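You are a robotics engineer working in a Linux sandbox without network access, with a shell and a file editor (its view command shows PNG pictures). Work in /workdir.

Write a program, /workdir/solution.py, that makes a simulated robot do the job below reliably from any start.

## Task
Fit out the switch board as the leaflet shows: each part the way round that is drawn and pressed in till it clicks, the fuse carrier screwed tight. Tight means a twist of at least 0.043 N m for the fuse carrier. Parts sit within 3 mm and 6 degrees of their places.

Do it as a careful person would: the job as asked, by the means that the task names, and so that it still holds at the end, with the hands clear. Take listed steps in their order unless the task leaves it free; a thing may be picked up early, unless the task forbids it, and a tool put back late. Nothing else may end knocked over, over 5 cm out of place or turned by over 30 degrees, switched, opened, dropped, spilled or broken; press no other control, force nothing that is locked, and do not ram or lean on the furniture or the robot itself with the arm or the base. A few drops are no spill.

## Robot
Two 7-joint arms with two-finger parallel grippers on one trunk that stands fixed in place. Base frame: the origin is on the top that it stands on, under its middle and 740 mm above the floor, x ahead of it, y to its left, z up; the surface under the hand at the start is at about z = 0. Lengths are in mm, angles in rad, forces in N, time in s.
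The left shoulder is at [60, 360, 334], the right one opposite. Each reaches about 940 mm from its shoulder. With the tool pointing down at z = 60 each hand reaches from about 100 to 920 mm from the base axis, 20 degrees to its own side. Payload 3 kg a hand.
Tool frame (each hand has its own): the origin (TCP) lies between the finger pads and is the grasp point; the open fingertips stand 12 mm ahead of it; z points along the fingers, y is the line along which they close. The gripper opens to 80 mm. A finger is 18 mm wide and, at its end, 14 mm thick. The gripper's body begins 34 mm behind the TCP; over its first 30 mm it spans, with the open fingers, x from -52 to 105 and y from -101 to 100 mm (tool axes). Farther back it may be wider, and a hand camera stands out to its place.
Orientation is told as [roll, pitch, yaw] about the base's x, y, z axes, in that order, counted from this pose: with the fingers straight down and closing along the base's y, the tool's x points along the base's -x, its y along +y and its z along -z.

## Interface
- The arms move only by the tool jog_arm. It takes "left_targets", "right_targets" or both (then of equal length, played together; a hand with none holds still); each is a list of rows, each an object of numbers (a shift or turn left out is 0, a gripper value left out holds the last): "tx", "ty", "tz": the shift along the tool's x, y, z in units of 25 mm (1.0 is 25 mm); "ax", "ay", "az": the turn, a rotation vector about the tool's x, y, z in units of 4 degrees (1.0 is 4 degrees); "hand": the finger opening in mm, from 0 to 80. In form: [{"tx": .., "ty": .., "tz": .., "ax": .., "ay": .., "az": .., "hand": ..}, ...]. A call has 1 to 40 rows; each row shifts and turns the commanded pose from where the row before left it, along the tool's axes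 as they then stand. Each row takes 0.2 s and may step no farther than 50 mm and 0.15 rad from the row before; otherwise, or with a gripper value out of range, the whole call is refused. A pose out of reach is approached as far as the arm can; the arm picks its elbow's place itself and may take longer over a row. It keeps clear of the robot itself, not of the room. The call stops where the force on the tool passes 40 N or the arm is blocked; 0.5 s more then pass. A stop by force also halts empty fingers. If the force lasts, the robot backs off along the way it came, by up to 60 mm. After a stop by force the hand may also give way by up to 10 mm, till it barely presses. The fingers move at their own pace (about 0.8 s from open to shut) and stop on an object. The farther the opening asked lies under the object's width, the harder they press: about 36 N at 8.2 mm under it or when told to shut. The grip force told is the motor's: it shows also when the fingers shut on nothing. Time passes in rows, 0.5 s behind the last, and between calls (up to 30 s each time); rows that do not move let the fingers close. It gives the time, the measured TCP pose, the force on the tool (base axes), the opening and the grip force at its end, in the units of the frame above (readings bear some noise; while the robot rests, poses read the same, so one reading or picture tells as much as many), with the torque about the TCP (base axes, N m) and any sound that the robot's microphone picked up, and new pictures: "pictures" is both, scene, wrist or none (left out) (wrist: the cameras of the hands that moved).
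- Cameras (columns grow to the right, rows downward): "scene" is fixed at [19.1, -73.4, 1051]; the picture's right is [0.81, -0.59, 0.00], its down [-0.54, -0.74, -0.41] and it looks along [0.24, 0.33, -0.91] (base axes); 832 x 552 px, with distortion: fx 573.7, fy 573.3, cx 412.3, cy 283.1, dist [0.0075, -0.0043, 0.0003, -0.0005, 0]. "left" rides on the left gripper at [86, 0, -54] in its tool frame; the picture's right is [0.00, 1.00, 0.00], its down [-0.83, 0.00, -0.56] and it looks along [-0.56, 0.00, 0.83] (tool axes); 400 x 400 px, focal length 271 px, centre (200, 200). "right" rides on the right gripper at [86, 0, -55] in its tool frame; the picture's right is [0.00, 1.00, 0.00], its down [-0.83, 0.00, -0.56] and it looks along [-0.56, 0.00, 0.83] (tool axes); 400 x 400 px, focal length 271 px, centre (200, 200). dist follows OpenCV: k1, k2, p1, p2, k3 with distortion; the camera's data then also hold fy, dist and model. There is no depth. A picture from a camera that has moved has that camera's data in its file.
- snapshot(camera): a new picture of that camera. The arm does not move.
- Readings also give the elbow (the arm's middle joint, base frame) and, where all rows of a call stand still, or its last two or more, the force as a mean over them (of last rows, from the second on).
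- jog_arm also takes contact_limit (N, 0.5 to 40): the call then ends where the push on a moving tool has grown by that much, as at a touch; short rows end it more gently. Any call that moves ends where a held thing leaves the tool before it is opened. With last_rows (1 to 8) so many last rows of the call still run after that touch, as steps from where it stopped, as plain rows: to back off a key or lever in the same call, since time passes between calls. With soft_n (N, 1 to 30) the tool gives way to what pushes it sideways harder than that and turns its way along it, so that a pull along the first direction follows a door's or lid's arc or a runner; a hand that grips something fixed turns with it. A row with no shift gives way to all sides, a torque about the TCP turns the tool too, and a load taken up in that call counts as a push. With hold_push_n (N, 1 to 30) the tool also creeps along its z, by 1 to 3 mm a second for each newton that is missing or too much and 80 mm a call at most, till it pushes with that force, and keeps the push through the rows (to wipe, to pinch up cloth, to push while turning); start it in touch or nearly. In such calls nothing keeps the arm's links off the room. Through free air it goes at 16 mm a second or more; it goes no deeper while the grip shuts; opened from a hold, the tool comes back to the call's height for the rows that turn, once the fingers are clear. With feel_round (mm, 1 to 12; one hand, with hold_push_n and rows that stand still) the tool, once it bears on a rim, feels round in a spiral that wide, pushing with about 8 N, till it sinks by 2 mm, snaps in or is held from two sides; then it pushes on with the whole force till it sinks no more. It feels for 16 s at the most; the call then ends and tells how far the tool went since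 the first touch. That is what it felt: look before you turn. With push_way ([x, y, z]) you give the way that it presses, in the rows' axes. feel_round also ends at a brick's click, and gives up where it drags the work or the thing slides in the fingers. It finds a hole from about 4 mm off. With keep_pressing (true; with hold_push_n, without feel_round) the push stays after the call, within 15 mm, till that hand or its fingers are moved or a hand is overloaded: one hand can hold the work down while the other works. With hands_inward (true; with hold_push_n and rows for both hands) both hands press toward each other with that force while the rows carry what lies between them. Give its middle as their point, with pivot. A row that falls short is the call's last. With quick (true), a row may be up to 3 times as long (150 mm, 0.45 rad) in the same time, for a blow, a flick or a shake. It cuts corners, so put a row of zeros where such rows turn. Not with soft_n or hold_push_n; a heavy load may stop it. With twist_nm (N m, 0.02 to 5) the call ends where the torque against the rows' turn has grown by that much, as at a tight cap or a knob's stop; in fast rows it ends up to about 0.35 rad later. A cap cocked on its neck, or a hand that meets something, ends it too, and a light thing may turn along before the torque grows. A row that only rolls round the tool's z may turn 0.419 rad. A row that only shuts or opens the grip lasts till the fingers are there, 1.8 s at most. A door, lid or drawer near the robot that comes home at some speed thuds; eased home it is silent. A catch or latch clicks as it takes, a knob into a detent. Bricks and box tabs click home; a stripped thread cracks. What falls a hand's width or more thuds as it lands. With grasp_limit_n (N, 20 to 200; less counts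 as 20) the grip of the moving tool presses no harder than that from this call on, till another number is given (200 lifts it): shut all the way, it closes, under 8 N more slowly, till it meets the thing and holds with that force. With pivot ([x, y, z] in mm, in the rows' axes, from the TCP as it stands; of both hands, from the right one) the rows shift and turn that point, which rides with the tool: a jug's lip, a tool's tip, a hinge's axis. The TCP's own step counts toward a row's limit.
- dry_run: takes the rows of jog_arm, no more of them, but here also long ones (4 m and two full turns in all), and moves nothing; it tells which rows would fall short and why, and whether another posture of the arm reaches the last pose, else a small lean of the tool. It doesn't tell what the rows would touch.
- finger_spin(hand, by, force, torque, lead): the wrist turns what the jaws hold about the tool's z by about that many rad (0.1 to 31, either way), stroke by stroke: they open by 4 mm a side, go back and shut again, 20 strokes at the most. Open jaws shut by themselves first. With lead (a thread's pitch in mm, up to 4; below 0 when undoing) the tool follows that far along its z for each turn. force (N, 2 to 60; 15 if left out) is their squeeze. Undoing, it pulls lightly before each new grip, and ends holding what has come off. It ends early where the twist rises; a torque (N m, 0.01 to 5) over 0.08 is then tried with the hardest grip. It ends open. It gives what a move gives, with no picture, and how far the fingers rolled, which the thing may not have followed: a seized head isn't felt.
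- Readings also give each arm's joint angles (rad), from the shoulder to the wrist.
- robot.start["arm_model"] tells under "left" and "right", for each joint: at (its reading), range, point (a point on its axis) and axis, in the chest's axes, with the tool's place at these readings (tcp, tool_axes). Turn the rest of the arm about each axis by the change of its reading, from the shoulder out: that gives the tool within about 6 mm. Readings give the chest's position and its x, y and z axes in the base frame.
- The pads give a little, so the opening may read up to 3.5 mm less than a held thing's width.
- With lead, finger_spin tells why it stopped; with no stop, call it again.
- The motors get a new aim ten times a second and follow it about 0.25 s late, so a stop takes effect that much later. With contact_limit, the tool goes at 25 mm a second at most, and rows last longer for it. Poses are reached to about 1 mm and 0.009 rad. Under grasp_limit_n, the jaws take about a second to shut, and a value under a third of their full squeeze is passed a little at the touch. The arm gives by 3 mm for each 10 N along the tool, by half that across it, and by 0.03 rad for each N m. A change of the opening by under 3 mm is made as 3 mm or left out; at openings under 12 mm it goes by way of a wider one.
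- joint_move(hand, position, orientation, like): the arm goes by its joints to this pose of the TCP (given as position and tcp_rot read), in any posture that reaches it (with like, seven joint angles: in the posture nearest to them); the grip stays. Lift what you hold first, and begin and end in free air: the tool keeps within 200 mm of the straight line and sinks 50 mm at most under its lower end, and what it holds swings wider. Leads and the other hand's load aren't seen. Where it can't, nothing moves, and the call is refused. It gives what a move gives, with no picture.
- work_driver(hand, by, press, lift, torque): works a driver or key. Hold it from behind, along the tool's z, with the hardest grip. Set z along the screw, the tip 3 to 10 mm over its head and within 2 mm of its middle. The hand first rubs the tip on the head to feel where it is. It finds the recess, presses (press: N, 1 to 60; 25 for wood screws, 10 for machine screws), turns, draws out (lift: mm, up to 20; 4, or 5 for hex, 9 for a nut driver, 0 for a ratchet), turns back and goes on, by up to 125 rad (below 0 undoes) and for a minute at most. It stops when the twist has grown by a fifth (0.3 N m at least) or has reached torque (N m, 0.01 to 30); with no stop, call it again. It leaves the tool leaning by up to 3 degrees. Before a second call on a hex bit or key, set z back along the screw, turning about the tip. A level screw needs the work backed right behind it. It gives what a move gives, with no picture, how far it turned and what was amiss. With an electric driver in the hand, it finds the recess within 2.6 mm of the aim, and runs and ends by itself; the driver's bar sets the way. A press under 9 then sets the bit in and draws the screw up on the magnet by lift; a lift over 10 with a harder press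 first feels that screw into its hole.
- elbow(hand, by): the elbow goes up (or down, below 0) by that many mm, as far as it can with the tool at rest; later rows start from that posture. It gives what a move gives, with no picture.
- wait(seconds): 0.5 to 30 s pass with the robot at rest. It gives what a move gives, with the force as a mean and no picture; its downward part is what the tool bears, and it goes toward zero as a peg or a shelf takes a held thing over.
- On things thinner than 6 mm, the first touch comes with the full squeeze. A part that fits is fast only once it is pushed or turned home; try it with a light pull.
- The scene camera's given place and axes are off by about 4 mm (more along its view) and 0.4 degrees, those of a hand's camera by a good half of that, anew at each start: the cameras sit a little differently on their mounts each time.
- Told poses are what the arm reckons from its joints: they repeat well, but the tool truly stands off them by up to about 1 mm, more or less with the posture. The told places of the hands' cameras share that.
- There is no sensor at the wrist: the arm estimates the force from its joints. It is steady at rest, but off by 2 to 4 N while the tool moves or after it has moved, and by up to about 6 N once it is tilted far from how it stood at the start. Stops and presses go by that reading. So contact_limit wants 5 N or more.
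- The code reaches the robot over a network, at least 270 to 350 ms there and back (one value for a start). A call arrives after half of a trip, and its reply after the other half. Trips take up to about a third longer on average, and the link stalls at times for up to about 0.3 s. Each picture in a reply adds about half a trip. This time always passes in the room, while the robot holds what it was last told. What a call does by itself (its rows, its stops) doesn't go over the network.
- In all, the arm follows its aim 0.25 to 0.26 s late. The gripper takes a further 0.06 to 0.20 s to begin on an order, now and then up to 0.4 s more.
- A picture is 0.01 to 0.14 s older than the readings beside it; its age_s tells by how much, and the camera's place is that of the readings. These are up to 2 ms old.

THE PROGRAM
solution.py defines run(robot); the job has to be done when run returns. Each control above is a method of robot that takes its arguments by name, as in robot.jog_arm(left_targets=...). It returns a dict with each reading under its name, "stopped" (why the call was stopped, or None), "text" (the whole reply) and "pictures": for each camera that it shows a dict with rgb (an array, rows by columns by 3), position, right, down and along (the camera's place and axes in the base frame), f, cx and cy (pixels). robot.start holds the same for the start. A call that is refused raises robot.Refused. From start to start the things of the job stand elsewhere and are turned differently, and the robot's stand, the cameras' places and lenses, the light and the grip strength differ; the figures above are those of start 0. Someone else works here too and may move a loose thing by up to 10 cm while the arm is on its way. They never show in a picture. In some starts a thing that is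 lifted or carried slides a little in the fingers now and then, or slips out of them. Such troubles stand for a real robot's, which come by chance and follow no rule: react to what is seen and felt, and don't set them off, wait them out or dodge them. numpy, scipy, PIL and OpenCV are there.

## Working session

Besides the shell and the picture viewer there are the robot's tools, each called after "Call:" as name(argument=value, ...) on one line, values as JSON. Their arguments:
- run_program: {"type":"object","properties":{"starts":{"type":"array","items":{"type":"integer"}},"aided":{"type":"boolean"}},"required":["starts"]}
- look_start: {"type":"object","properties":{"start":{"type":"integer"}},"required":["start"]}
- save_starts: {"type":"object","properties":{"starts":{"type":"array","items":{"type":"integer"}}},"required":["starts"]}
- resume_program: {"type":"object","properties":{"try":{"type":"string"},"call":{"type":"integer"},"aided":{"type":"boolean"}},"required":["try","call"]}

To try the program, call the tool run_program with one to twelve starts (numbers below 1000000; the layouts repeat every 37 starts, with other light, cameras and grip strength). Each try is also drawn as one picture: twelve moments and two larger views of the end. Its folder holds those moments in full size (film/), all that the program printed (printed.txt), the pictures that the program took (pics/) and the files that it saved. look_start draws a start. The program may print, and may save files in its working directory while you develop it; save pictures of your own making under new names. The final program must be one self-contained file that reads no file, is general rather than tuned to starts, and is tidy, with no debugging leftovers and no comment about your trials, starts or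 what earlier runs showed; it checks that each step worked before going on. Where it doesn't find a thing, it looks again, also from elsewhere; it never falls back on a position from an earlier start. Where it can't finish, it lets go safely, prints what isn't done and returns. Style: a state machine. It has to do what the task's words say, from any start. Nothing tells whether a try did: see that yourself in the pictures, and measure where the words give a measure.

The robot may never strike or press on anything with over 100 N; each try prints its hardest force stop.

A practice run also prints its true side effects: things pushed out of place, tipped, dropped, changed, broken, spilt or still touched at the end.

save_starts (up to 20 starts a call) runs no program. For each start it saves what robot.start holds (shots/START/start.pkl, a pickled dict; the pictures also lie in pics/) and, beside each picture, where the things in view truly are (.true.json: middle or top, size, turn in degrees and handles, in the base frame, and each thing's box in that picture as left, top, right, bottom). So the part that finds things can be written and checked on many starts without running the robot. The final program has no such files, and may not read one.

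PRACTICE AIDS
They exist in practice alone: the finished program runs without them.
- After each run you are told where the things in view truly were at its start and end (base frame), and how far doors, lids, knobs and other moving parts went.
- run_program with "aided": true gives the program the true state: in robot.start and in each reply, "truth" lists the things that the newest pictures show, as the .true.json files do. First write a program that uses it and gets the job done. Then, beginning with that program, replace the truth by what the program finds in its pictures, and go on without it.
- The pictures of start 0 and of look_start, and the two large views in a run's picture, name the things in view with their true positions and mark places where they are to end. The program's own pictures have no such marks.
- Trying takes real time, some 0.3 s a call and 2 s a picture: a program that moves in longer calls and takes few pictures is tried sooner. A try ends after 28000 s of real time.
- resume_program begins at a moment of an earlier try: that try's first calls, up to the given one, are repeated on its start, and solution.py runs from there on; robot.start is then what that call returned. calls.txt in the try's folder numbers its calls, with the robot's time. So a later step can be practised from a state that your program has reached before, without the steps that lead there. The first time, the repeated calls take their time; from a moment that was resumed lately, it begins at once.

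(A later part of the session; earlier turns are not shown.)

Call:
run_program(starts=[68,72,149,152,155,158,159,160,162,161,170,166], aided=true)

```text
start 68: the program ran to its end; ended at 1466 s after 686 calls; force stops 0; side effects: none; picture: runs/048_start68/film.png
truly, at the start (base frame, mm): wooden back box middle [358.0, 230.0, 25.0], turned -90.0 degrees; grid plate middle [411.0, 461.0, 8.0], turned -115.0 degrees; white switch middle [490.0, 223.0, 11.0], turned -124.0 degrees; white switch middle [117.0, 200.0, 11.0], turned 135.0 degrees; white switch middle [184.0, 144.0, 11.0], turned 166.0 degrees; white switch middle [385.0, 43.0, 11.0], turned -136.0 degrees; fan regulator middle [274.0, -109.0, 22.0], turned 91.0 degrees; socket module middle [460.0, 0.0, 16.0], turned -165.0 degrees; red switch middle [199.0, -92.0, 11.0], turned 95.0 degrees; pilot lamp middle [175.0, -24.0, 11.0], turned 47.0 degrees; fuse holder middle [285.0, 55.0, 11.0], turned -78.0 degrees; charging port middle [367.0, -77.0, 11.0], turned -58.0 degrees; fuse carrier middle [228.0, 218.0, 8.0], turned -84.0 degrees; regulator knob middle [244.0, 371.0, 8.0], turned 51.0 degrees; drive middle [382.0, 695.0, 58.0], turned -180.0 degrees; power module middle [329.0, 695.0, 30.0], turned -180.0 degrees
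truly, at the end (base frame, mm): wooden back box middle [370.0, 170.0, 25.0], turned -45.0 degrees; grid plate middle [370.0, 170.0, 50.0], turned 135.0 degrees; white switch middle [336.0, 152.0, 55.0], turned 136.0 degrees; white switch middle [353.0, 135.0, 54.0], turned 135.0 degrees; white switch middle [369.0, 119.0, 55.0], turned 136.0 degrees; white switch middle [386.0, 103.0, 55.0], turned 135.0 degrees; fan regulator middle [311.0, 177.0, 58.0], turned 135.0 degrees; socket module middle [430.0, 163.0, 52.0], turned 136.0 degrees; red switch middle [405.0, 188.0, 55.0], turned 136.0 degrees; pilot lamp middle [388.0, 205.0, 54.0], turned 135.0 degrees; fuse holder middle [371.0, 221.0, 53.0], turned 135.0 degrees; charging port middle [355.0, 238.0, 53.0], turned 135.0 degrees; fuse carrier middle [371.0, 221.0, 67.0], turned 129.0 degrees; regulator knob middle [311.0, 177.0, 77.0], turned 74.0 degrees; drive middle [382.0, 695.0, 58.0], turned -180.0 degrees; wireless adaptor middle [276.0, 695.0, 28.0], turned -90.0 degrees
END #681 1466s fitted 13 cpu 272

start 72: the program ran to its end; ended at 1319 s after 630 calls; force stops 0; side effects: none; picture: runs/048_start72/film.png
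truly, at the start (base frame, mm): wooden back box middle [418.0, 71.0, 25.0], turned 2.0 degrees; grid plate middle [419.0, 331.0, 8.0], turned -92.0 degrees; white switch middle [179.0, -301.0, 11.0], turned 121.0 degrees; white switch middle [209.0, -8.0, 11.0], turned -75.0 degrees; white switch middle [448.0, -101.0, 11.0], turned 23.0 degrees; white switch middle [296.0, -108.0, 11.0], turned 144.0 degrees; fan regulator middle [453.0, -246.0, 22.0], turned -56.0 degrees; socket module middle [555.0, -161.0, 16.0], turned 34.0 degrees; red switch middle [269.0, 115.0, 11.0], turned 140.0 degrees; pilot lamp middle [135.0, -213.0, 11.0], turned -125.0 degrees; fuse holder middle [138.0, 124.0, 11.0], turned 171.0 degrees; charging port middle [244.0, -202.0, 11.0], turned -9.0 degrees; fuse carrier middle [263.0, 180.0, 8.0], turned 98.0 degrees; regulator knob middle [282.0, 28.0, 8.0], turned 147.0 degrees; leaflet middle [625.0, 102.0, 133.0], turned -90.0 degrees; key cap middle [356.0, -345.0, 7.0], turned -113.0 degrees
truly, at the end (base frame, mm): wooden back box middle [418.0, 71.0, 25.0], turned 2.0 degrees; grid plate middle [418.0, 71.0, 50.0], turned -178.0 degrees; white switch middle [407.0, 34.0, 55.0], turned -178.0 degrees; white switch middle [478.0, 36.0, 54.0], turned -178.0 degrees; white switch middle [431.0, 34.0, 55.0], turned -178.0 degrees; white switch middle [454.0, 35.0, 54.0], turned -178.0 degrees; fan regulator middle [372.0, 32.0, 58.0], turned -178.0 degrees; socket module middle [464.0, 109.0, 53.0], turned -178.0 degrees; red switch middle [429.0, 108.0, 54.0], turned -178.0 degrees; pilot lamp middle [405.0, 108.0, 54.0], turned -178.0 degrees; fuse holder middle [382.0, 107.0, 53.0], turned -178.0 degrees; charging port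 middle [358.0, 106.0, 53.0], turned -178.0 degrees; fuse carrier middle [382.0, 107.0, 67.0], turned 68.0 degrees; regulator knob middle [372.0, 32.0, 77.0], turned -100.0 degrees; network card middle [329.0, 644.0, 36.0], turned 180.0 degrees; drive middle [382.0, 645.0, 58.0], turned -180.0 degrees
END #627 1318s fitted 13 cpu 164

start 149: the program ran to its end; ended at 1478 s after 706 calls; force stops 0; side effects: none; picture: runs/048_start149/film.png
truly, at the start (base frame, mm): wooden back box middle [413.0, 217.0, 25.0], turned -176.0 degrees; grid plate middle [418.0, 426.0, 8.0], turned 10.0 degrees; white switch middle [258.0, 83.0, 11.0], turned -169.0 degrees; white switch middle [302.0, -121.0, 11.0], turned -42.0 degrees; white switch middle [382.0, -99.0, 11.0], turned -52.0 degrees; white switch middle [512.0, -142.0, 11.0], turned -65.0 degrees; fan regulator middle [491.0, 53.0, 22.0], turned -25.0 degrees; socket module middle [339.0, 51.0, 16.0], turned 179.0 degrees; red switch middle [480.0, -49.0, 11.0], turned 13.0 degrees; pilot lamp middle [416.0, 33.0, 11.0], turned -29.0 degrees; fuse holder middle [225.0, 164.0, 11.0], turned 148.0 degrees; charging port middle [112.0, 27.0, 11.0], turned 116.0 degrees; fuse carrier middle [219.0, 250.0, 8.0], turned -103.0 degrees; regulator knob middle [236.0, 14.0, 8.0], turned -20.0 degrees; leaflet middle [642.0, 130.0, 133.0], turned -90.0 degrees; drive middle [382.0, 595.0, 58.0], turned -180.0 degrees
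truly, at the end (base frame, mm): wooden back box middle [410.0, 215.0, 25.0], turned -177.0 degrees; grid plate middle [410.0, 215.0, 50.0], turned 3.0 degrees; white switch middle [420.0, 252.0, 54.0], turned 3.0 degrees; white switch middle [373.0, 250.0, 55.0], turned 3.0 degrees; white switch middle [350.0, 249.0, 55.0], turned 4.0 degrees; white switch middle [397.0, 251.0, 55.0], turned 4.0 degrees; fan regulator middle [455.0, 254.0, 58.0], turned 3.0 degrees; socket module middle [365.0, 176.0, 52.0], turned 3.0 degrees; red switch middle [401.0, 178.0, 54.0], turned 3.0 degrees; pilot lamp middle [424.0, 179.0, 55.0], turned 3.0 degrees; fuse holder middle [448.0, 180.0, 53.0], turned 3.0 degrees; charging port middle [471.0, 181.0, 52.0], turned 3.0 degrees; fuse carrier middle [448.0, 180.0, 66.0], turned -144.0 degrees; regulator knob middle [455.0, 254.0, 77.0], turned -62.0 degrees; network card middle [329.0, 694.0, 36.0], turned 180.0 degrees; drive middle [382.0, 595.0, 58.0], turned -180.0 degrees
END #702 1478s fitted 13 cpu 147

start 152: the program ran to its end; ended at 1288 s after 633 calls; force stops 0; side effects: none; picture: runs/048_start152/film.png
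truly, at the start (base frame, mm): wooden back box middle [345.0, 261.0, 25.0], turned -96.0 degrees; grid plate middle [434.0, 494.0, 8.0], turned 78.0 degrees; white switch middle [200.0, -175.0, 11.0], turned 153.0 degrees; white switch middle [405.0, -112.0, 11.0], turned -67.0 degrees; white switch middle [111.0, 57.0, 11.0], turned 42.0 degrees; white switch middle [451.0, -25.0, 11.0], turned -131.0 degrees; fan regulator middle [198.0, 81.0, 22.0], turned -144.0 degrees; socket module middle [494.0, 129.0, 16.0], turned -161.0 degrees; red switch middle [179.0, 281.0, 11.0], turned -64.0 degrees; pilot lamp middle [297.0, 112.0, 11.0], turned -94.0 degrees; fuse holder middle [179.0, 343.0, 11.0], turned -94.0 degrees; charging port middle [320.0, -66.0, 11.0], turned 94.0 degrees; fuse carrier middle [284.0, 417.0, 8.0], turned 12.0 degrees; regulator knob middle [169.0, 473.0, 8.0], turned 102.0 degrees; leaflet middle [644.0, 232.0, 133.0], turned -89.0 degrees; drive middle [382.0, 695.0, 58.0], turned -180.0 degrees
truly, at the end (base frame, mm): wooden back box middle [460.0, 275.0, 25.0], turned -90.0 degrees; grid plate middle [460.0, 275.0, 50.0], turned -90.0 degrees; white switch middle [497.0, 287.0, 55.0], turned -90.0 degrees; white switch middle [497.0, 311.0, 55.0], turned -90.0 degrees; white switch middle [497.0, 264.0, 54.0], turned -89.0 degrees; white switch middle [497.0, 334.0, 55.0], turned -90.0 degrees; fan regulator middle [497.0, 228.0, 58.0], turned -90.0 degrees; socket module middle [423.0, 322.0, 52.0], turned -90.0 degrees; red switch middle [423.0, 287.0, 55.0], turned -90.0 degrees; pilot lamp middle [423.0, 263.0, 54.0], turned -89.0 degrees; fuse holder middle [423.0, 240.0, 52.0], turned -90.0 degrees; charging port middle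 [424.0, 216.0, 53.0], turned -90.0 degrees; fuse carrier middle [424.0, 240.0, 66.0], turned -112.0 degrees; regulator knob middle [497.0, 228.0, 77.0], turned 4.0 degrees; drive middle [382.0, 695.0, 58.0], turned -180.0 degrees; wireless adaptor middle [276.0, 695.0, 28.0], turned -90.0 degrees
END #630 1288s fitted 13 cpu 194

start 155: the program ran to its end; ended at 1230 s after 628 calls; force stops 0; side effects: none; picture: runs/048_start155/film.png
truly, at the start (base frame, mm): wooden back box middle [308.0, 80.0, 25.0], turned -90.0 degrees; grid plate middle [404.0, 370.0, 8.0], turned 176.0 degrees; white switch middle [164.0, -272.0, 11.0], turned 4.0 degrees; white switch middle [217.0, -75.0, 11.0], turned 80.0 degrees; white switch middle [85.0, 92.0, 11.0], turned 64.0 degrees; white switch middle [480.0, -246.0, 11.0], turned 143.0 degrees; fan regulator middle [409.0, 224.0, 22.0], turned 53.0 degrees; socket module middle [443.0, 57.0, 16.0], turned 125.0 degrees; red switch middle [101.0, -12.0, 11.0], turned 145.0 degrees; pilot lamp middle [316.0, -112.0, 11.0], turned -72.0 degrees; fuse holder middle [313.0, -192.0, 11.0], turned -155.0 degrees; charging port middle [132.0, -84.0, 11.0], turned -5.0 degrees; fuse carrier middle [305.0, 223.0, 8.0], turned -92.0 degrees; regulator knob middle [168.0, 59.0, 8.0], turned 21.0 degrees; leaflet middle [588.0, 56.0, 133.0], turned -90.0 degrees; drive middle [332.0, 545.0, 58.0], turned -180.0 degrees
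truly, at the end (base frame, mm): wooden back box middle [306.0, 77.0, 25.0], turned -90.0 degrees; grid plate middle [306.0, 77.0, 50.0], turned 90.0 degrees; white switch middle [269.0, 89.0, 54.0], turned 90.0 degrees; white switch middle [269.0, 18.0, 55.0], turned 90.0 degrees; white switch middle [269.0, 65.0, 54.0], turned 90.0 degrees; white switch middle [269.0, 42.0, 55.0], turned 90.0 degrees; fan regulator middle [269.0, 124.0, 58.0], turned 90.0 degrees; socket module middle [343.0, 30.0, 52.0], turned 90.0 degrees; red switch middle [343.0, 65.0, 55.0], turned 90.0 degrees; pilot lamp middle [343.0, 89.0, 54.0], turned 90.0 degrees; fuse holder middle [343.0, 112.0, 53.0], turned 90.0 degrees; charging port middle [343.0, 136.0, 53.0], turned 90.0 degrees; fuse carrier middle [343.0, 112.0, 67.0], turned -103.0 degrees; regulator knob middle [269.0, 124.0, 77.0], turned -57.0 degrees; drive middle [332.0, 645.0, 58.0], turned -180.0 degrees; network card middle [278.0, 644.0, 36.0], turned -180.0 degrees
END #628 1230s fitted 13 cpu 121

start 158: the program ran to its end; ended at 1561 s after 760 calls; force stops 2, the hardest at 50 N; side effects: none; picture: runs/048_start158/film.png
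truly, at the start (base frame, mm): wooden back box middle [420.0, 131.0, 25.0], turned 177.0 degrees; grid plate middle [402.0, 392.0, 8.0], turned 75.0 degrees; white switch middle [363.0, -30.0, 11.0], turned -16.0 degrees; white switch middle [297.0, -159.0, 11.0], turned 127.0 degrees; white switch middle [262.0, 57.0, 11.0], turned -73.0 degrees; white switch middle [489.0, -21.0, 11.0], turned 103.0 degrees; fan regulator middle [173.0, 104.0, 22.0], turned 159.0 degrees; socket module middle [524.0, -251.0, 16.0], turned 60.0 degrees; red switch middle [192.0, -4.0, 11.0], turned -22.0 degrees; pilot lamp middle [416.0, -178.0, 11.0], turned -167.0 degrees; fuse holder middle [211.0, 319.0, 11.0], turned -17.0 degrees; charging port middle [489.0, -91.0, 11.0], turned 164.0 degrees; fuse carrier middle [200.0, 254.0, 8.0], turned 156.0 degrees; regulator knob middle [263.0, 192.0, 8.0], turned 22.0 degrees; leaflet middle [641.0, 117.0, 133.0], turned -93.0 degrees; key chart middle [587.0, -510.0, 133.0], turned -90.0 degrees
truly, at the end (base frame, mm): wooden back box middle [420.0, 131.0, 25.0], turned 177.0 degrees; grid plate middle [420.0, 131.0, 50.0], turned -3.0 degrees; white switch middle [387.0, 170.0, 55.0], turned -3.0 degrees; white switch middle [364.0, 171.0, 55.0], turned -3.0 degrees; white switch middle [410.0, 169.0, 54.0], turned -3.0 degrees; white switch middle [434.0, 167.0, 54.0], turned -4.0 degrees; fan regulator middle [469.0, 165.0, 58.0], turned -3.0 degrees; socket module middle [371.0, 97.0, 52.0], turned -4.0 degrees; red switch middle [406.0, 95.0, 55.0], turned -3.0 degrees; pilot lamp middle [429.0, 93.0, 54.0], turned -4.0 degrees; fuse holder middle [453.0, 92.0, 53.0], turned -3.0 degrees; charging port middle [476.0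, 90.0, 53.0], turned -3.0 degrees; fuse carrier middle [453.0, 92.0, 67.0], turned -135.0 degrees; regulator knob middle [469.0, 165.0, 77.0], turned -9.0 degrees; network card middle [329.0, 694.0, 36.0], turned 180.0 degrees; drive middle [382.0, 595.0, 58.0], turned -180.0 degrees
END #757 1561s fitted 13 cpu 220

start 159: the program ran to its end; ended at 1382 s after 627 calls; force stops 0; side effects: none; picture: runs/048_start159/film.png
truly, at the start (base frame, mm): wooden back box middle [283.0, 92.0, 25.0], turned -105.0 degrees; grid plate middle [347.0, 318.0, 8.0], turned 173.0 degrees; white switch middle [117.0, -29.0, 11.0], turned -43.0 degrees; white switch middle [219.0, -80.0, 11.0], turned -61.0 degrees; white switch middle [267.0, -185.0, 11.0], turned -1.0 degrees; white switch middle [276.0, -265.0, 11.0], turned -108.0 degrees; fan regulator middle [474.0, -287.0, 22.0], turned 42.0 degrees; socket module middle [401.0, -83.0, 16.0], turned -54.0 degrees; red switch middle [455.0, 84.0, 11.0], turned -69.0 degrees; pilot lamp middle [173.0, -170.0, 11.0], turned 35.0 degrees; fuse holder middle [67.0, -189.0, 11.0], turned -110.0 degrees; charging port middle [313.0, -117.0, 11.0], turned -108.0 degrees; fuse carrier middle [85.0, 37.0, 8.0], turned 132.0 degrees; regulator knob middle [65.0, 208.0, 8.0], turned -163.0 degrees; leaflet middle [592.0, 80.0, 133.0], turned -90.0 degrees; key cap middle [306.0, -345.0, 7.0], turned -113.0 degrees
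truly, at the end (base frame, mm): wooden back box middle [285.0, 95.0, 25.0], turned -105.0 degrees; grid plate middle [285.0, 95.0, 50.0], turned -105.0 degrees; white switch middle [324.0, 96.0, 55.0], turned -105.0 degrees; white switch middle [331.0, 119.0, 54.0], turned -105.0 degrees; white switch middle [336.0, 142.0, 55.0], turned -105.0 degrees; white switch middle [318.0, 74.0, 55.0], turned -105.0 degrees; fan regulator middle [309.0, 40.0, 58.0], turned -105.0 degrees; socket module middle [262.0, 150.0, 52.0], turned -105.0 degrees; red switch middle [253.0, 116.0, 55.0], turned -105.0 degrees; pilot lamp middle [246.0, 93.0, 53.0], turned -105.0 degrees; fuse holder middle [240.0, 70.0, 53.0], turned -105.0 degrees; charging port middle [234.0, 48.0, 52.0], turned -106.0 degrees; fuse carrier middle [240.0, 70.0, 67.0], turned -112.0 degrees; regulator knob middle [309.0, 40.0, 77.0], turned 1.0 degrees; drive middle [332.0, 645.0, 58.0], turned -180.0 degrees; network card middle [278.0, 644.0, 36.0], turned -180.0 degrees
END #627 1382s fitted 13 cpu 154

start 160: the program ran to its end; ended at 1275 s after 606 calls; force stops 0; side effects: none; picture: runs/048_start160/film.png
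truly, at the start (base frame, mm): wooden back box middle [348.0, 87.0, 25.0], turned 87.0 degrees; grid plate middle [354.0, 303.0, 8.0], turned -86.0 degrees; white switch middle [245.0, -56.0, 11.0], turned 121.0 degrees; white switch middle [261.0, -178.0, 11.0], turned 44.0 degrees; white switch middle [183.0, 94.0, 11.0], turned 92.0 degrees; white switch middle [371.0, -294.0, 11.0], turned 61.0 degrees; fan regulator middle [431.0, -221.0, 22.0], turned 16.0 degrees; socket module middle [450.0, -134.0, 16.0], turned 78.0 degrees; red switch middle [162.0, -114.0, 11.0], turned -153.0 degrees; pilot lamp middle [126.0, -12.0, 11.0], turned -74.0 degrees; fuse holder middle [344.0, -139.0, 11.0], turned 115.0 degrees; charging port middle [112.0, 154.0, 11.0], turned 99.0 degrees; fuse carrier middle [474.0, 154.0, 8.0], turned -11.0 degrees; regulator knob middle [210.0, 252.0, 8.0], turned -33.0 degrees; leaflet middle [592.0, 130.0, 133.0], turned -90.0 degrees; key chart middle [537.0, -510.0, 133.0], turned -90.0 degrees
truly, at the end (base frame, mm): wooden back box middle [347.0, 88.0, 25.0], turned 87.0 degrees; grid plate middle [347.0, 88.0, 50.0], turned -93.0 degrees; white switch middle [385.0, 98.0, 55.0], turned -93.0 degrees; white switch middle [387.0, 145.0, 55.0], turned -92.0 degrees; white switch middle [384.0, 75.0, 54.0], turned -92.0 degrees; white switch middle [386.0, 122.0, 55.0], turned -93.0 degrees; fan regulator middle [382.0, 39.0, 58.0], turned -93.0 degrees; socket module middle [313.0, 137.0, 52.0], turned -93.0 degrees; red switch middle [311.0, 101.0, 55.0], turned -92.0 degrees; pilot lamp middle [310.0, 78.0, 54.0], turned -93.0 degrees; fuse holder middle [309.0, 55.0, 53.0], turned -93.0 degrees; charging port middle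 [308.0, 31.0, 53.0], turned -93.0 degrees; fuse carrier middle [309.0, 54.0, 67.0], turned -107.0 degrees; regulator knob middle [382.0, 39.0, 77.0], turned -118.0 degrees; drive middle [332.0, 595.0, 58.0], turned -180.0 degrees; drive middle [332.0, 695.0, 58.0], turned -180.0 degrees
END #605 1275s fitted 13 cpu 135

start 162: the program ran to its end; ended at 1219 s after 609 calls; force stops 0; side effects: none; picture: runs/048_start162/film.png
truly, at the start (base frame, mm): wooden back box middle [287.0, 70.0, 25.0], turned -180.0 degrees; grid plate middle [348.0, 280.0, 8.0], turned -97.0 degrees; white switch middle [439.0, 78.0, 11.0], turned 15.0 degrees; white switch middle [448.0, -217.0, 11.0], turned -39.0 degrees; white switch middle [221.0, -76.0, 11.0], turned 14.0 degrees; white switch middle [305.0, -64.0, 11.0], turned -25.0 degrees; fan regulator middle [448.0, -84.0, 22.0], turned 107.0 degrees; socket module middle [379.0, -97.0, 16.0], turned -84.0 degrees; red switch middle [234.0, -247.0, 11.0], turned -53.0 degrees; pilot lamp middle [94.0, -169.0, 11.0], turned 43.0 degrees; fuse holder middle [446.0, -281.0, 11.0], turned 77.0 degrees; charging port middle [295.0, -132.0, 11.0], turned 78.0 degrees; fuse carrier middle [224.0, 193.0, 8.0], turned 174.0 degrees; regulator knob middle [137.0, 145.0, 8.0], turned 11.0 degrees; leaflet middle [593.0, 101.0, 133.0], turned -89.0 degrees; key chart middle [537.0, -560.0, 133.0], turned -90.0 degrees
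truly, at the end (base frame, mm): wooden back box middle [291.0, 69.0, 25.0], turned 179.0 degrees; grid plate middle [291.0, 69.0, 50.0], turned 179.0 degrees; white switch middle [350.0, 31.0, 54.0], turned 180.0 degrees; white switch middle [326.0, 32.0, 55.0], turned 179.0 degrees; white switch middle [303.0, 32.0, 55.0], turned 179.0 degrees; white switch middle [279.0, 33.0, 55.0], turned 179.0 degrees; fan regulator middle [244.0, 33.0, 58.0], turned 179.0 degrees; socket module middle [339.0, 105.0, 52.0], turned 179.0 degrees; red switch middle [304.0, 106.0, 54.0], turned 179.0 degrees; pilot lamp middle [280.0, 107.0, 54.0], turned 179.0 degrees; fuse holder middle [257.0, 107.0, 53.0], turned 179.0 degrees; charging port middle [233.0, 107.0, 53.0], turned 179.0 degrees; fuse carrier middle [257.0, 107.0, 67.0], turned -126.0 degrees; regulator knob middle [244.0, 33.0, 77.0], turned 137.0 degrees; drive middle [332.0, 645.0, 58.0], turned -180.0 degrees; network card middle [278.0, 644.0, 36.0], turned -180.0 degrees
END #609 1218s fitted 13 cpu 144

start 161: the program ran to its end; ended at 1570 s after 739 calls; force stops 0; side effects: np key was pushed out of place; picture: runs/048_start161/film.png
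truly, at the start (base frame, mm): wooden back box middle [357.0, 197.0, 25.0], turned 90.0 degrees; grid plate middle [423.0, 430.0, 8.0], turned -93.0 degrees; white switch middle [436.0, 0.0, 11.0], turned 164.0 degrees; white switch middle [172.0, 253.0, 11.0], turned 135.0 degrees; white switch middle [357.0, -95.0, 11.0], turned 171.0 degrees; white switch middle [100.0, -6.0, 11.0], turned -157.0 degrees; fan regulator middle [486.0, 228.0, 22.0], turned -69.0 degrees; socket module middle [86.0, 150.0, 16.0], turned -139.0 degrees; red switch middle [250.0, 11.0, 11.0], turned -115.0 degrees; pilot lamp middle [555.0, -63.0, 11.0], turned -141.0 degrees; fuse holder middle [487.0, 152.0, 11.0], turned -72.0 degrees; charging port middle [198.0, -81.0, 11.0], turned -96.0 degrees; fuse carrier middle [206.0, 139.0, 8.0], turned -78.0 degrees; regulator knob middle [141.0, 512.0, 8.0], turned 121.0 degrees; fuse stand middle [263.0, 485.0, 12.0], turned -90.0 degrees; drive middle [382.0, 695.0, 58.0], turned -180.0 degrees
truly, at the end (base frame, mm): wooden back box middle [351.0, 108.0, 25.0], turned 135.0 degrees; grid plate middle [351.0, 108.0, 50.0], turned 135.0 degrees; white switch middle [333.0, 73.0, 55.0], turned 136.0 degrees; white switch middle [350.0, 57.0, 55.0], turned 136.0 degrees; white switch middle [367.0, 40.0, 54.0], turned 135.0 degrees; white switch middle [317.0, 90.0, 54.0], turned 135.0 degrees; fan regulator middle [291.0, 114.0, 58.0], turned 135.0 degrees; socket module middle [410.0, 101.0, 52.0], turned 135.0 degrees; red switch middle [385.0, 126.0, 54.0], turned 136.0 degrees; pilot lamp middle [369.0, 143.0, 54.0], turned 136.0 degrees; fuse holder middle [352.0, 159.0, 53.0], turned 135.0 degrees; charging port middle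 [335.0, 176.0, 53.0], turned 135.0 degrees; fuse carrier middle [352.0, 159.0, 67.0], turned -115.0 degrees; regulator knob middle [291.0, 114.0, 77.0], turned 35.0 degrees; drive middle [382.0, 695.0, 58.0], turned -180.0 degrees; wireless adaptor middle [276.0, 695.0, 28.0], turned -90.0 degrees
END #736 1570s fitted 13 cpu 225

start 170: the program ran to its end; ended at 1379 s after 673 calls; force stops 0; side effects: none; picture: runs/048_start170/film.png
truly, at the start (base frame, mm): wooden back box middle [278.0, 101.0, 25.0], turned -87.0 degrees; grid plate middle [366.0, 428.0, 8.0], turned -91.0 degrees; white switch middle [410.0, -234.0, 11.0], turned 144.0 degrees; white switch middle [199.0, -218.0, 11.0], turned 85.0 degrees; white switch middle [110.0, 215.0, 11.0], turned 157.0 degrees; white switch middle [519.0, -104.0, 11.0], turned 5.0 degrees; fan regulator middle [183.0, -135.0, 22.0], turned 170.0 degrees; socket module middle [432.0, 22.0, 16.0], turned 9.0 degrees; red switch middle [269.0, -203.0, 11.0], turned -126.0 degrees; pilot lamp middle [127.0, 61.0, 11.0], turned -1.0 degrees; fuse holder middle [438.0, -49.0, 11.0], turned -179.0 degrees; charging port middle [290.0, -95.0, 11.0], turned -147.0 degrees; fuse carrier middle [222.0, 308.0, 8.0], turned -47.0 degrees; regulator knob middle [431.0, 211.0, 8.0], turned 46.0 degrees; leaflet middle [595.0, 157.0, 133.0], turned -89.0 degrees; drive middle [332.0, 595.0, 58.0], turned -180.0 degrees
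truly, at the end (base frame, mm): wooden back box middle [279.0, 105.0, 25.0], turned -87.0 degrees; grid plate middle [279.0, 105.0, 50.0], turned -87.0 degrees; white switch middle [313.0, 166.0, 55.0], turned -87.0 degrees; white switch middle [316.0, 119.0, 55.0], turned -87.0 degrees; white switch middle [317.0, 95.0, 55.0], turned -87.0 degrees; white switch middle [314.0, 142.0, 55.0], turned -87.0 degrees; fan regulator middle [318.0, 60.0, 58.0], turned -87.0 degrees; socket module middle [239.0, 150.0, 52.0], turned -86.0 degrees; red switch middle [241.0, 115.0, 54.0], turned -87.0 degrees; pilot lamp middle [243.0, 91.0, 54.0], turned -87.0 degrees; fuse holder middle [244.0, 68.0, 53.0], turned -87.0 degrees; charging port middle [245.0, 44.0, 52.0], turned -87.0 degrees; fuse carrier middle [244.0, 68.0, 67.0], turned 127.0 degrees; regulator knob middle [318.0, 60.0, 77.0], turned 51.0 degrees; drive middle [332.0, 595.0, 58.0], turned -180.0 degrees; drive middle [332.0, 695.0, 58.0], turned -180.0 degrees
END #669 1379s fitted 13 cpu 149

start 166: the program ran to its end; ended at 1769 s after 787 calls; force stops 1, the hardest at 112 N; side effects: none; picture: runs/048_start166/film.png
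truly, at the start (base frame, mm): wooden back box middle [354.0, 451.0, 25.0], turned -90.0 degrees; grid plate middle [391.0, 677.0, 8.0], turned -85.0 degrees; white switch middle [479.0, 383.0, 11.0], turned -179.0 degrees; white switch middle [310.0, 213.0, 11.0], turned 54.0 degrees; white switch middle [396.0, 177.0, 11.0], turned -19.0 degrees; white switch middle [466.0, 309.0, 11.0], turned 104.0 degrees; fan regulator middle [515.0, 79.0, 22.0], turned 158.0 degrees; socket module middle [487.0, 178.0, 16.0], turned 96.0 degrees; red switch middle [219.0, 246.0, 11.0], turned 52.0 degrees; pilot lamp middle [250.0, 82.0, 11.0], turned -164.0 degrees; fuse holder middle [315.0, 299.0, 11.0], turned -107.0 degrees; charging port middle [317.0, 130.0, 11.0], turned 136.0 degrees; fuse carrier middle [186.0, 612.0, 8.0], turned -176.0 degrees; regulator knob middle [201.0, 673.0, 8.0], turned -145.0 degrees; key chart middle [587.0, -210.0, 133.0], turned -90.0 degrees; leaflet middle [637.0, 438.0, 133.0], turned -93.0 degrees
truly, at the end (base frame, mm): wooden back box middle [371.0, 127.0, 25.0], turned -91.0 degrees; grid plate middle [371.0, 127.0, 50.0], turned 89.0 degrees; white switch middle [335.0, 140.0, 54.0], turned 89.0 degrees; white switch middle [334.0, 116.0, 55.0], turned 89.0 degrees; white switch middle [333.0, 69.0, 55.0], turned 89.0 degrees; white switch middle [334.0, 93.0, 54.0], turned 89.0 degrees; fan regulator middle [335.0, 175.0, 58.0], turned 89.0 degrees; socket module middle [408.0, 80.0, 52.0], turned 89.0 degrees; red switch middle [408.0, 115.0, 55.0], turned 89.0 degrees; pilot lamp middle [409.0, 138.0, 54.0], turned -91.0 degrees; fuse holder middle [409.0, 162.0, 52.0], turned 89.0 degrees; charging port middle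 [410.0, 185.0, 52.0], turned -91.0 degrees; fuse carrier middle [409.0, 162.0, 66.0], turned -117.0 degrees; regulator knob middle [335.0, 175.0, 77.0], turned -144.0 degrees; fuse stand middle [263.0, 685.0, 12.0], turned -90.0 degrees
END #785 1769s fitted 13 cpu 280
```

```bash
cd /workdir; ls runs | tail -30; wc -l src/*.py
```

```text
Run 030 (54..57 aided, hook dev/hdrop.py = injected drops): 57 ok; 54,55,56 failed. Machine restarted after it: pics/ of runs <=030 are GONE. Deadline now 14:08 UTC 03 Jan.
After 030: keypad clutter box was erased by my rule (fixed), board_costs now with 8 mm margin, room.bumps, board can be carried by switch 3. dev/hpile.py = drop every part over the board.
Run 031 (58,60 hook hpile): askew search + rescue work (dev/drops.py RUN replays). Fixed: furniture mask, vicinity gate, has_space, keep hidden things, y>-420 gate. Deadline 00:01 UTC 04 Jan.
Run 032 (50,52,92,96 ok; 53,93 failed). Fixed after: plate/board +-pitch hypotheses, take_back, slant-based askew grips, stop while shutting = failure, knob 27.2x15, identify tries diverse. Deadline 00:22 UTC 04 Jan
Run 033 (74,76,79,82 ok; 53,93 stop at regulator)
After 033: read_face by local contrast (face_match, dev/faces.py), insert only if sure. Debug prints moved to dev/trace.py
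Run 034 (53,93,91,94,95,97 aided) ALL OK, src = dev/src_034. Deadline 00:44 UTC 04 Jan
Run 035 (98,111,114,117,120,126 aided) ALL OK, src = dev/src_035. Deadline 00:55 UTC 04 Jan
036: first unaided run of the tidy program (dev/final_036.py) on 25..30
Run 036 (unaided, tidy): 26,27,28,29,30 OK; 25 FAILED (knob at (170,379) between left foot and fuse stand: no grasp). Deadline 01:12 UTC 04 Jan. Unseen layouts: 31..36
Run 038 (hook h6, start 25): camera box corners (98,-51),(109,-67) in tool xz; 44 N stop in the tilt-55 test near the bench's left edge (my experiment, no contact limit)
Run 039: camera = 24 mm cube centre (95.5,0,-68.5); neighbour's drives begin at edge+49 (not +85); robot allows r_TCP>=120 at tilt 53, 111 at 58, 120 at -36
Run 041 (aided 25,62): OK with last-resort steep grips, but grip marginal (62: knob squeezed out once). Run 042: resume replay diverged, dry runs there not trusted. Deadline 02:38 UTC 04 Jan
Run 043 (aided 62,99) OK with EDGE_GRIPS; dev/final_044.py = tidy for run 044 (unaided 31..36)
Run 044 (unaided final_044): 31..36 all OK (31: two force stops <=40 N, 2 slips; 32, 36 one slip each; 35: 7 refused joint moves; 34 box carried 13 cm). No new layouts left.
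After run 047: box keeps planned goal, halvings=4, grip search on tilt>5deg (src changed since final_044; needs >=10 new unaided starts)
039_start25
040_start30
041_start25
041_start62
042_start25
043_start62
043_start99
044_start31
044_start32
044_start33
044_start34
044_start35
044_start36
045_start31
045_start35
045_start36
046_start35
047_start35
048_start149
048_start152
048_start155
048_start158
048_start159
048_start160
048_start161
048_start162
048_start166
048_start170
048_start68
048_start72
    76 src/00_head.py
   167 src/10_parts.py
   262 src/20_vision.py
   550 src/25_room.py
   149 src/30_arm.py
   393 src/35_motion.py
   400 src/40_plan.py
   408 src/50_job.py
  2405 total
```

```bash
cd /workdir; ls runs/048_start166; cat runs/048_start166/printed.txt | head -80; grep -n -i "stop" runs/048_start166/calls.txt | head -40
```

```text
calls.txt
film
film.png
log.pkl
pics
printed.txt
solution.py
trace.txt
END #785 1769s fitted 13 cpu 280
```

```bash
cd /workdir; cat dev/show.py; head -5 runs/048_start166/calls.txt; wc runs/048_start166/trace.txt; grep -n -i -E "stop|force" runs/048_start166/trace.txt | cut -c1-260 | head -60
```

```text
"""show.py run [from [to]] : condensed trace; -v for all lines"""
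import sys,glob,re
v='-v' in sys.argv; a=[x for x in sys.argv[1:] if x!='-v']
lo=int(a[1]) if len(a)>1 else 0; hi=int(a[2]) if len(a)>2 else 1e9
for f in sorted(glob.glob(f'/workdir/runs/{a[0]}*/printed.txt')):
    print('==',f.split('/')[-2]); n=0; out=[]; seq=[]; f=f.replace('printed','trace') if glob.glob(f.replace('printed','trace')) else f
    for l in open(f):
        l=l.rstrip(); m=re.match(r'\s*#(\d+)',l); n=int(m[1]) if m else n
        if not lo<=n<=hi: continue
        if v: out.append(re.sub(r' +',' ',re.sub(r'\[\(.*','',l))[:190]); continue
        m=re.match(r'#\d+ \d+s (\w+) ?(.*)',l)
        if m: seq.append(m[1][0]+m[1][1].lower()+(':'+m[2].split()[-1][:4] if m[1]=='VERIFY' and m[2] else '')); continue
        odd=not l.startswith(' ') or 'POSTURE' in l or 'passed its limit' in l or ('False' in l and 'follow' in l) or 'out of reach' in l or 'felt' in l or ('pressed' in l and 'snap' not in l) or 'left the' in l or 'NOTE' in l
        if odd:
            if seq: out.append('  '+' '.join(seq)); seq=[]
            out.append('#%d '%n+re.sub(r' +',' ',re.sub(r'\[\(.*','',l))[:170])
    if seq: out.append('  '+' '.join(seq))
    print('\n'.join(out))
1 1.4 s jog_arm
2 2.9 s jog_arm
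3 5.7 s joint_move
4 9.1 s joint_move
5 9.6 s snapshot
  367  5178 29853 runs/048_start166/trace.txt
16:   #58 jog_arm stopped in row 5 (right hand): the force on the tool changed by as much as was asked; the  {} F [0.9, 0.5, 0.8] w 46.0
23:   #72 jog_arm stopped in row 4 (right hand): the force on the tool changed by as much as was asked; the  {} F [0.0, 0.4, 0.1] w 45.1
29:   #85 jog_arm stopped in row 5 (right hand): the force on the tool changed by as much as was asked; the  {} F [-0.1, 0.1, -5.1] w 12.1
38:   #103 jog_arm stopped in row 4 (left hand): the force on the tool changed by as much as was asked; the c {} F [2.1, 2.0, -1.4] w 33.0
58:   #144 jog_arm stopped in row 7 (right hand): the force on the tool changed by as much as was asked; the  {} F [-0.1, 0.9, 1.0] w 45.1
69:   #164 jog_arm stopped in row 5 (left hand): the held thing left the tool; the commanded pose is now the  {} F [0.9, 1.8, -0.8] w 0.0
87:   #204 jog_arm stopped in row 6 (right hand): the force on the tool changed by as much as was asked; the  {} F [-0.6, 1.1, 0.7] w 45.1
98:   #224 jog_arm stopped in row 1 (left hand): the force on the tool passed its limit at 112 N (the reading {} F [1.4, 1.1, 0.1] w 40.0
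109:   #248 jog_arm stopped in row 5 (right hand): the force on the tool changed by as much as was asked; the  {} F [-0.5, 0.8, 0.5] w 45.1
123:   #281 jog_arm stopped in row 9 (right hand): the force on the tool changed by as much as was asked; the  {} F [-0.3, 0.8, 0.1] w 45.1
136:   #301 jog_arm stopped in row 4 (right hand): the force on the tool changed by as much as was asked; the  {} F [-0.6, -0.8, 2.3] w 33.4
150:   #336 jog_arm stopped in row 9 (right hand): the force on the tool changed by as much as was asked; the  {} F [-0.2, 1.5, 2.0] w 45.1
212:   #459 jog_arm stopped in row 6 (right hand): the force on the tool changed by as much as was asked; the  {} F [1.2, 1.9, 2.2] w 45.1
238:   #519 jog_arm stopped in row 8 (left hand): the force on the tool changed by as much as was asked; the c {} F [1.8, 2.3, -1.1] w 44.7
251:   #540 jog_arm stopped in row 5 (right hand): the force on the tool changed by as much as was asked; the  {} F [-0.7, 0.8, 1.0] w 45.3
265:   #575 jog_arm stopped in row 4 (right hand): the force on the tool changed by as much as was asked; the  {} F [-0.5, 0.5, 1.8] w 45.5
278:   #605 jog_arm stopped in row 5 (right hand): the force on the tool changed by as much as was asked; the  {} F [-0.4, 0.9, 1.6] w 38.9
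292:   #640 jog_arm stopped in row 9 (left hand): the force on the tool changed by as much as was asked; the c {} F [0.1, 2.8, -2.9] w 45.1
312:   #683 jog_arm stopped in row 4 (right hand): the force on the tool changed by as much as was asked; the  {} F [-1.0, 0.3, 1.3] w 14.7
314:   #687 jog_arm stopped in row 3 (right hand): it sank and bears again, or is held from two sides; the com {'the right tool went since the first touch': [0.0, -3.2, -17.8]} F [-0.4, 2.0, 2.3] w 14.5
329:   #709 jog_arm stopped in row 15 (left hand): the held thing left the tool; the commanded pose is now the {} F [-0.4, -0.5, 0.1] w 0.0
330:   #710 jog_arm stopped in row 2 (left hand): the force on the tool changed by as much as was asked; the c {} F [0.7, 0.2, -0.5] w 0.0
341:   #731 jog_arm stopped in row 4 (right hand): the force on the tool changed by as much as was asked; the  {} F [-0.2, 0.0, 2.2] w 16.1
348:   #749 jog_arm stopped in row 5 (right hand): the force on the tool changed by as much as was asked; the  {} F [0.8, 1.4, -0.6] w 26.2
```

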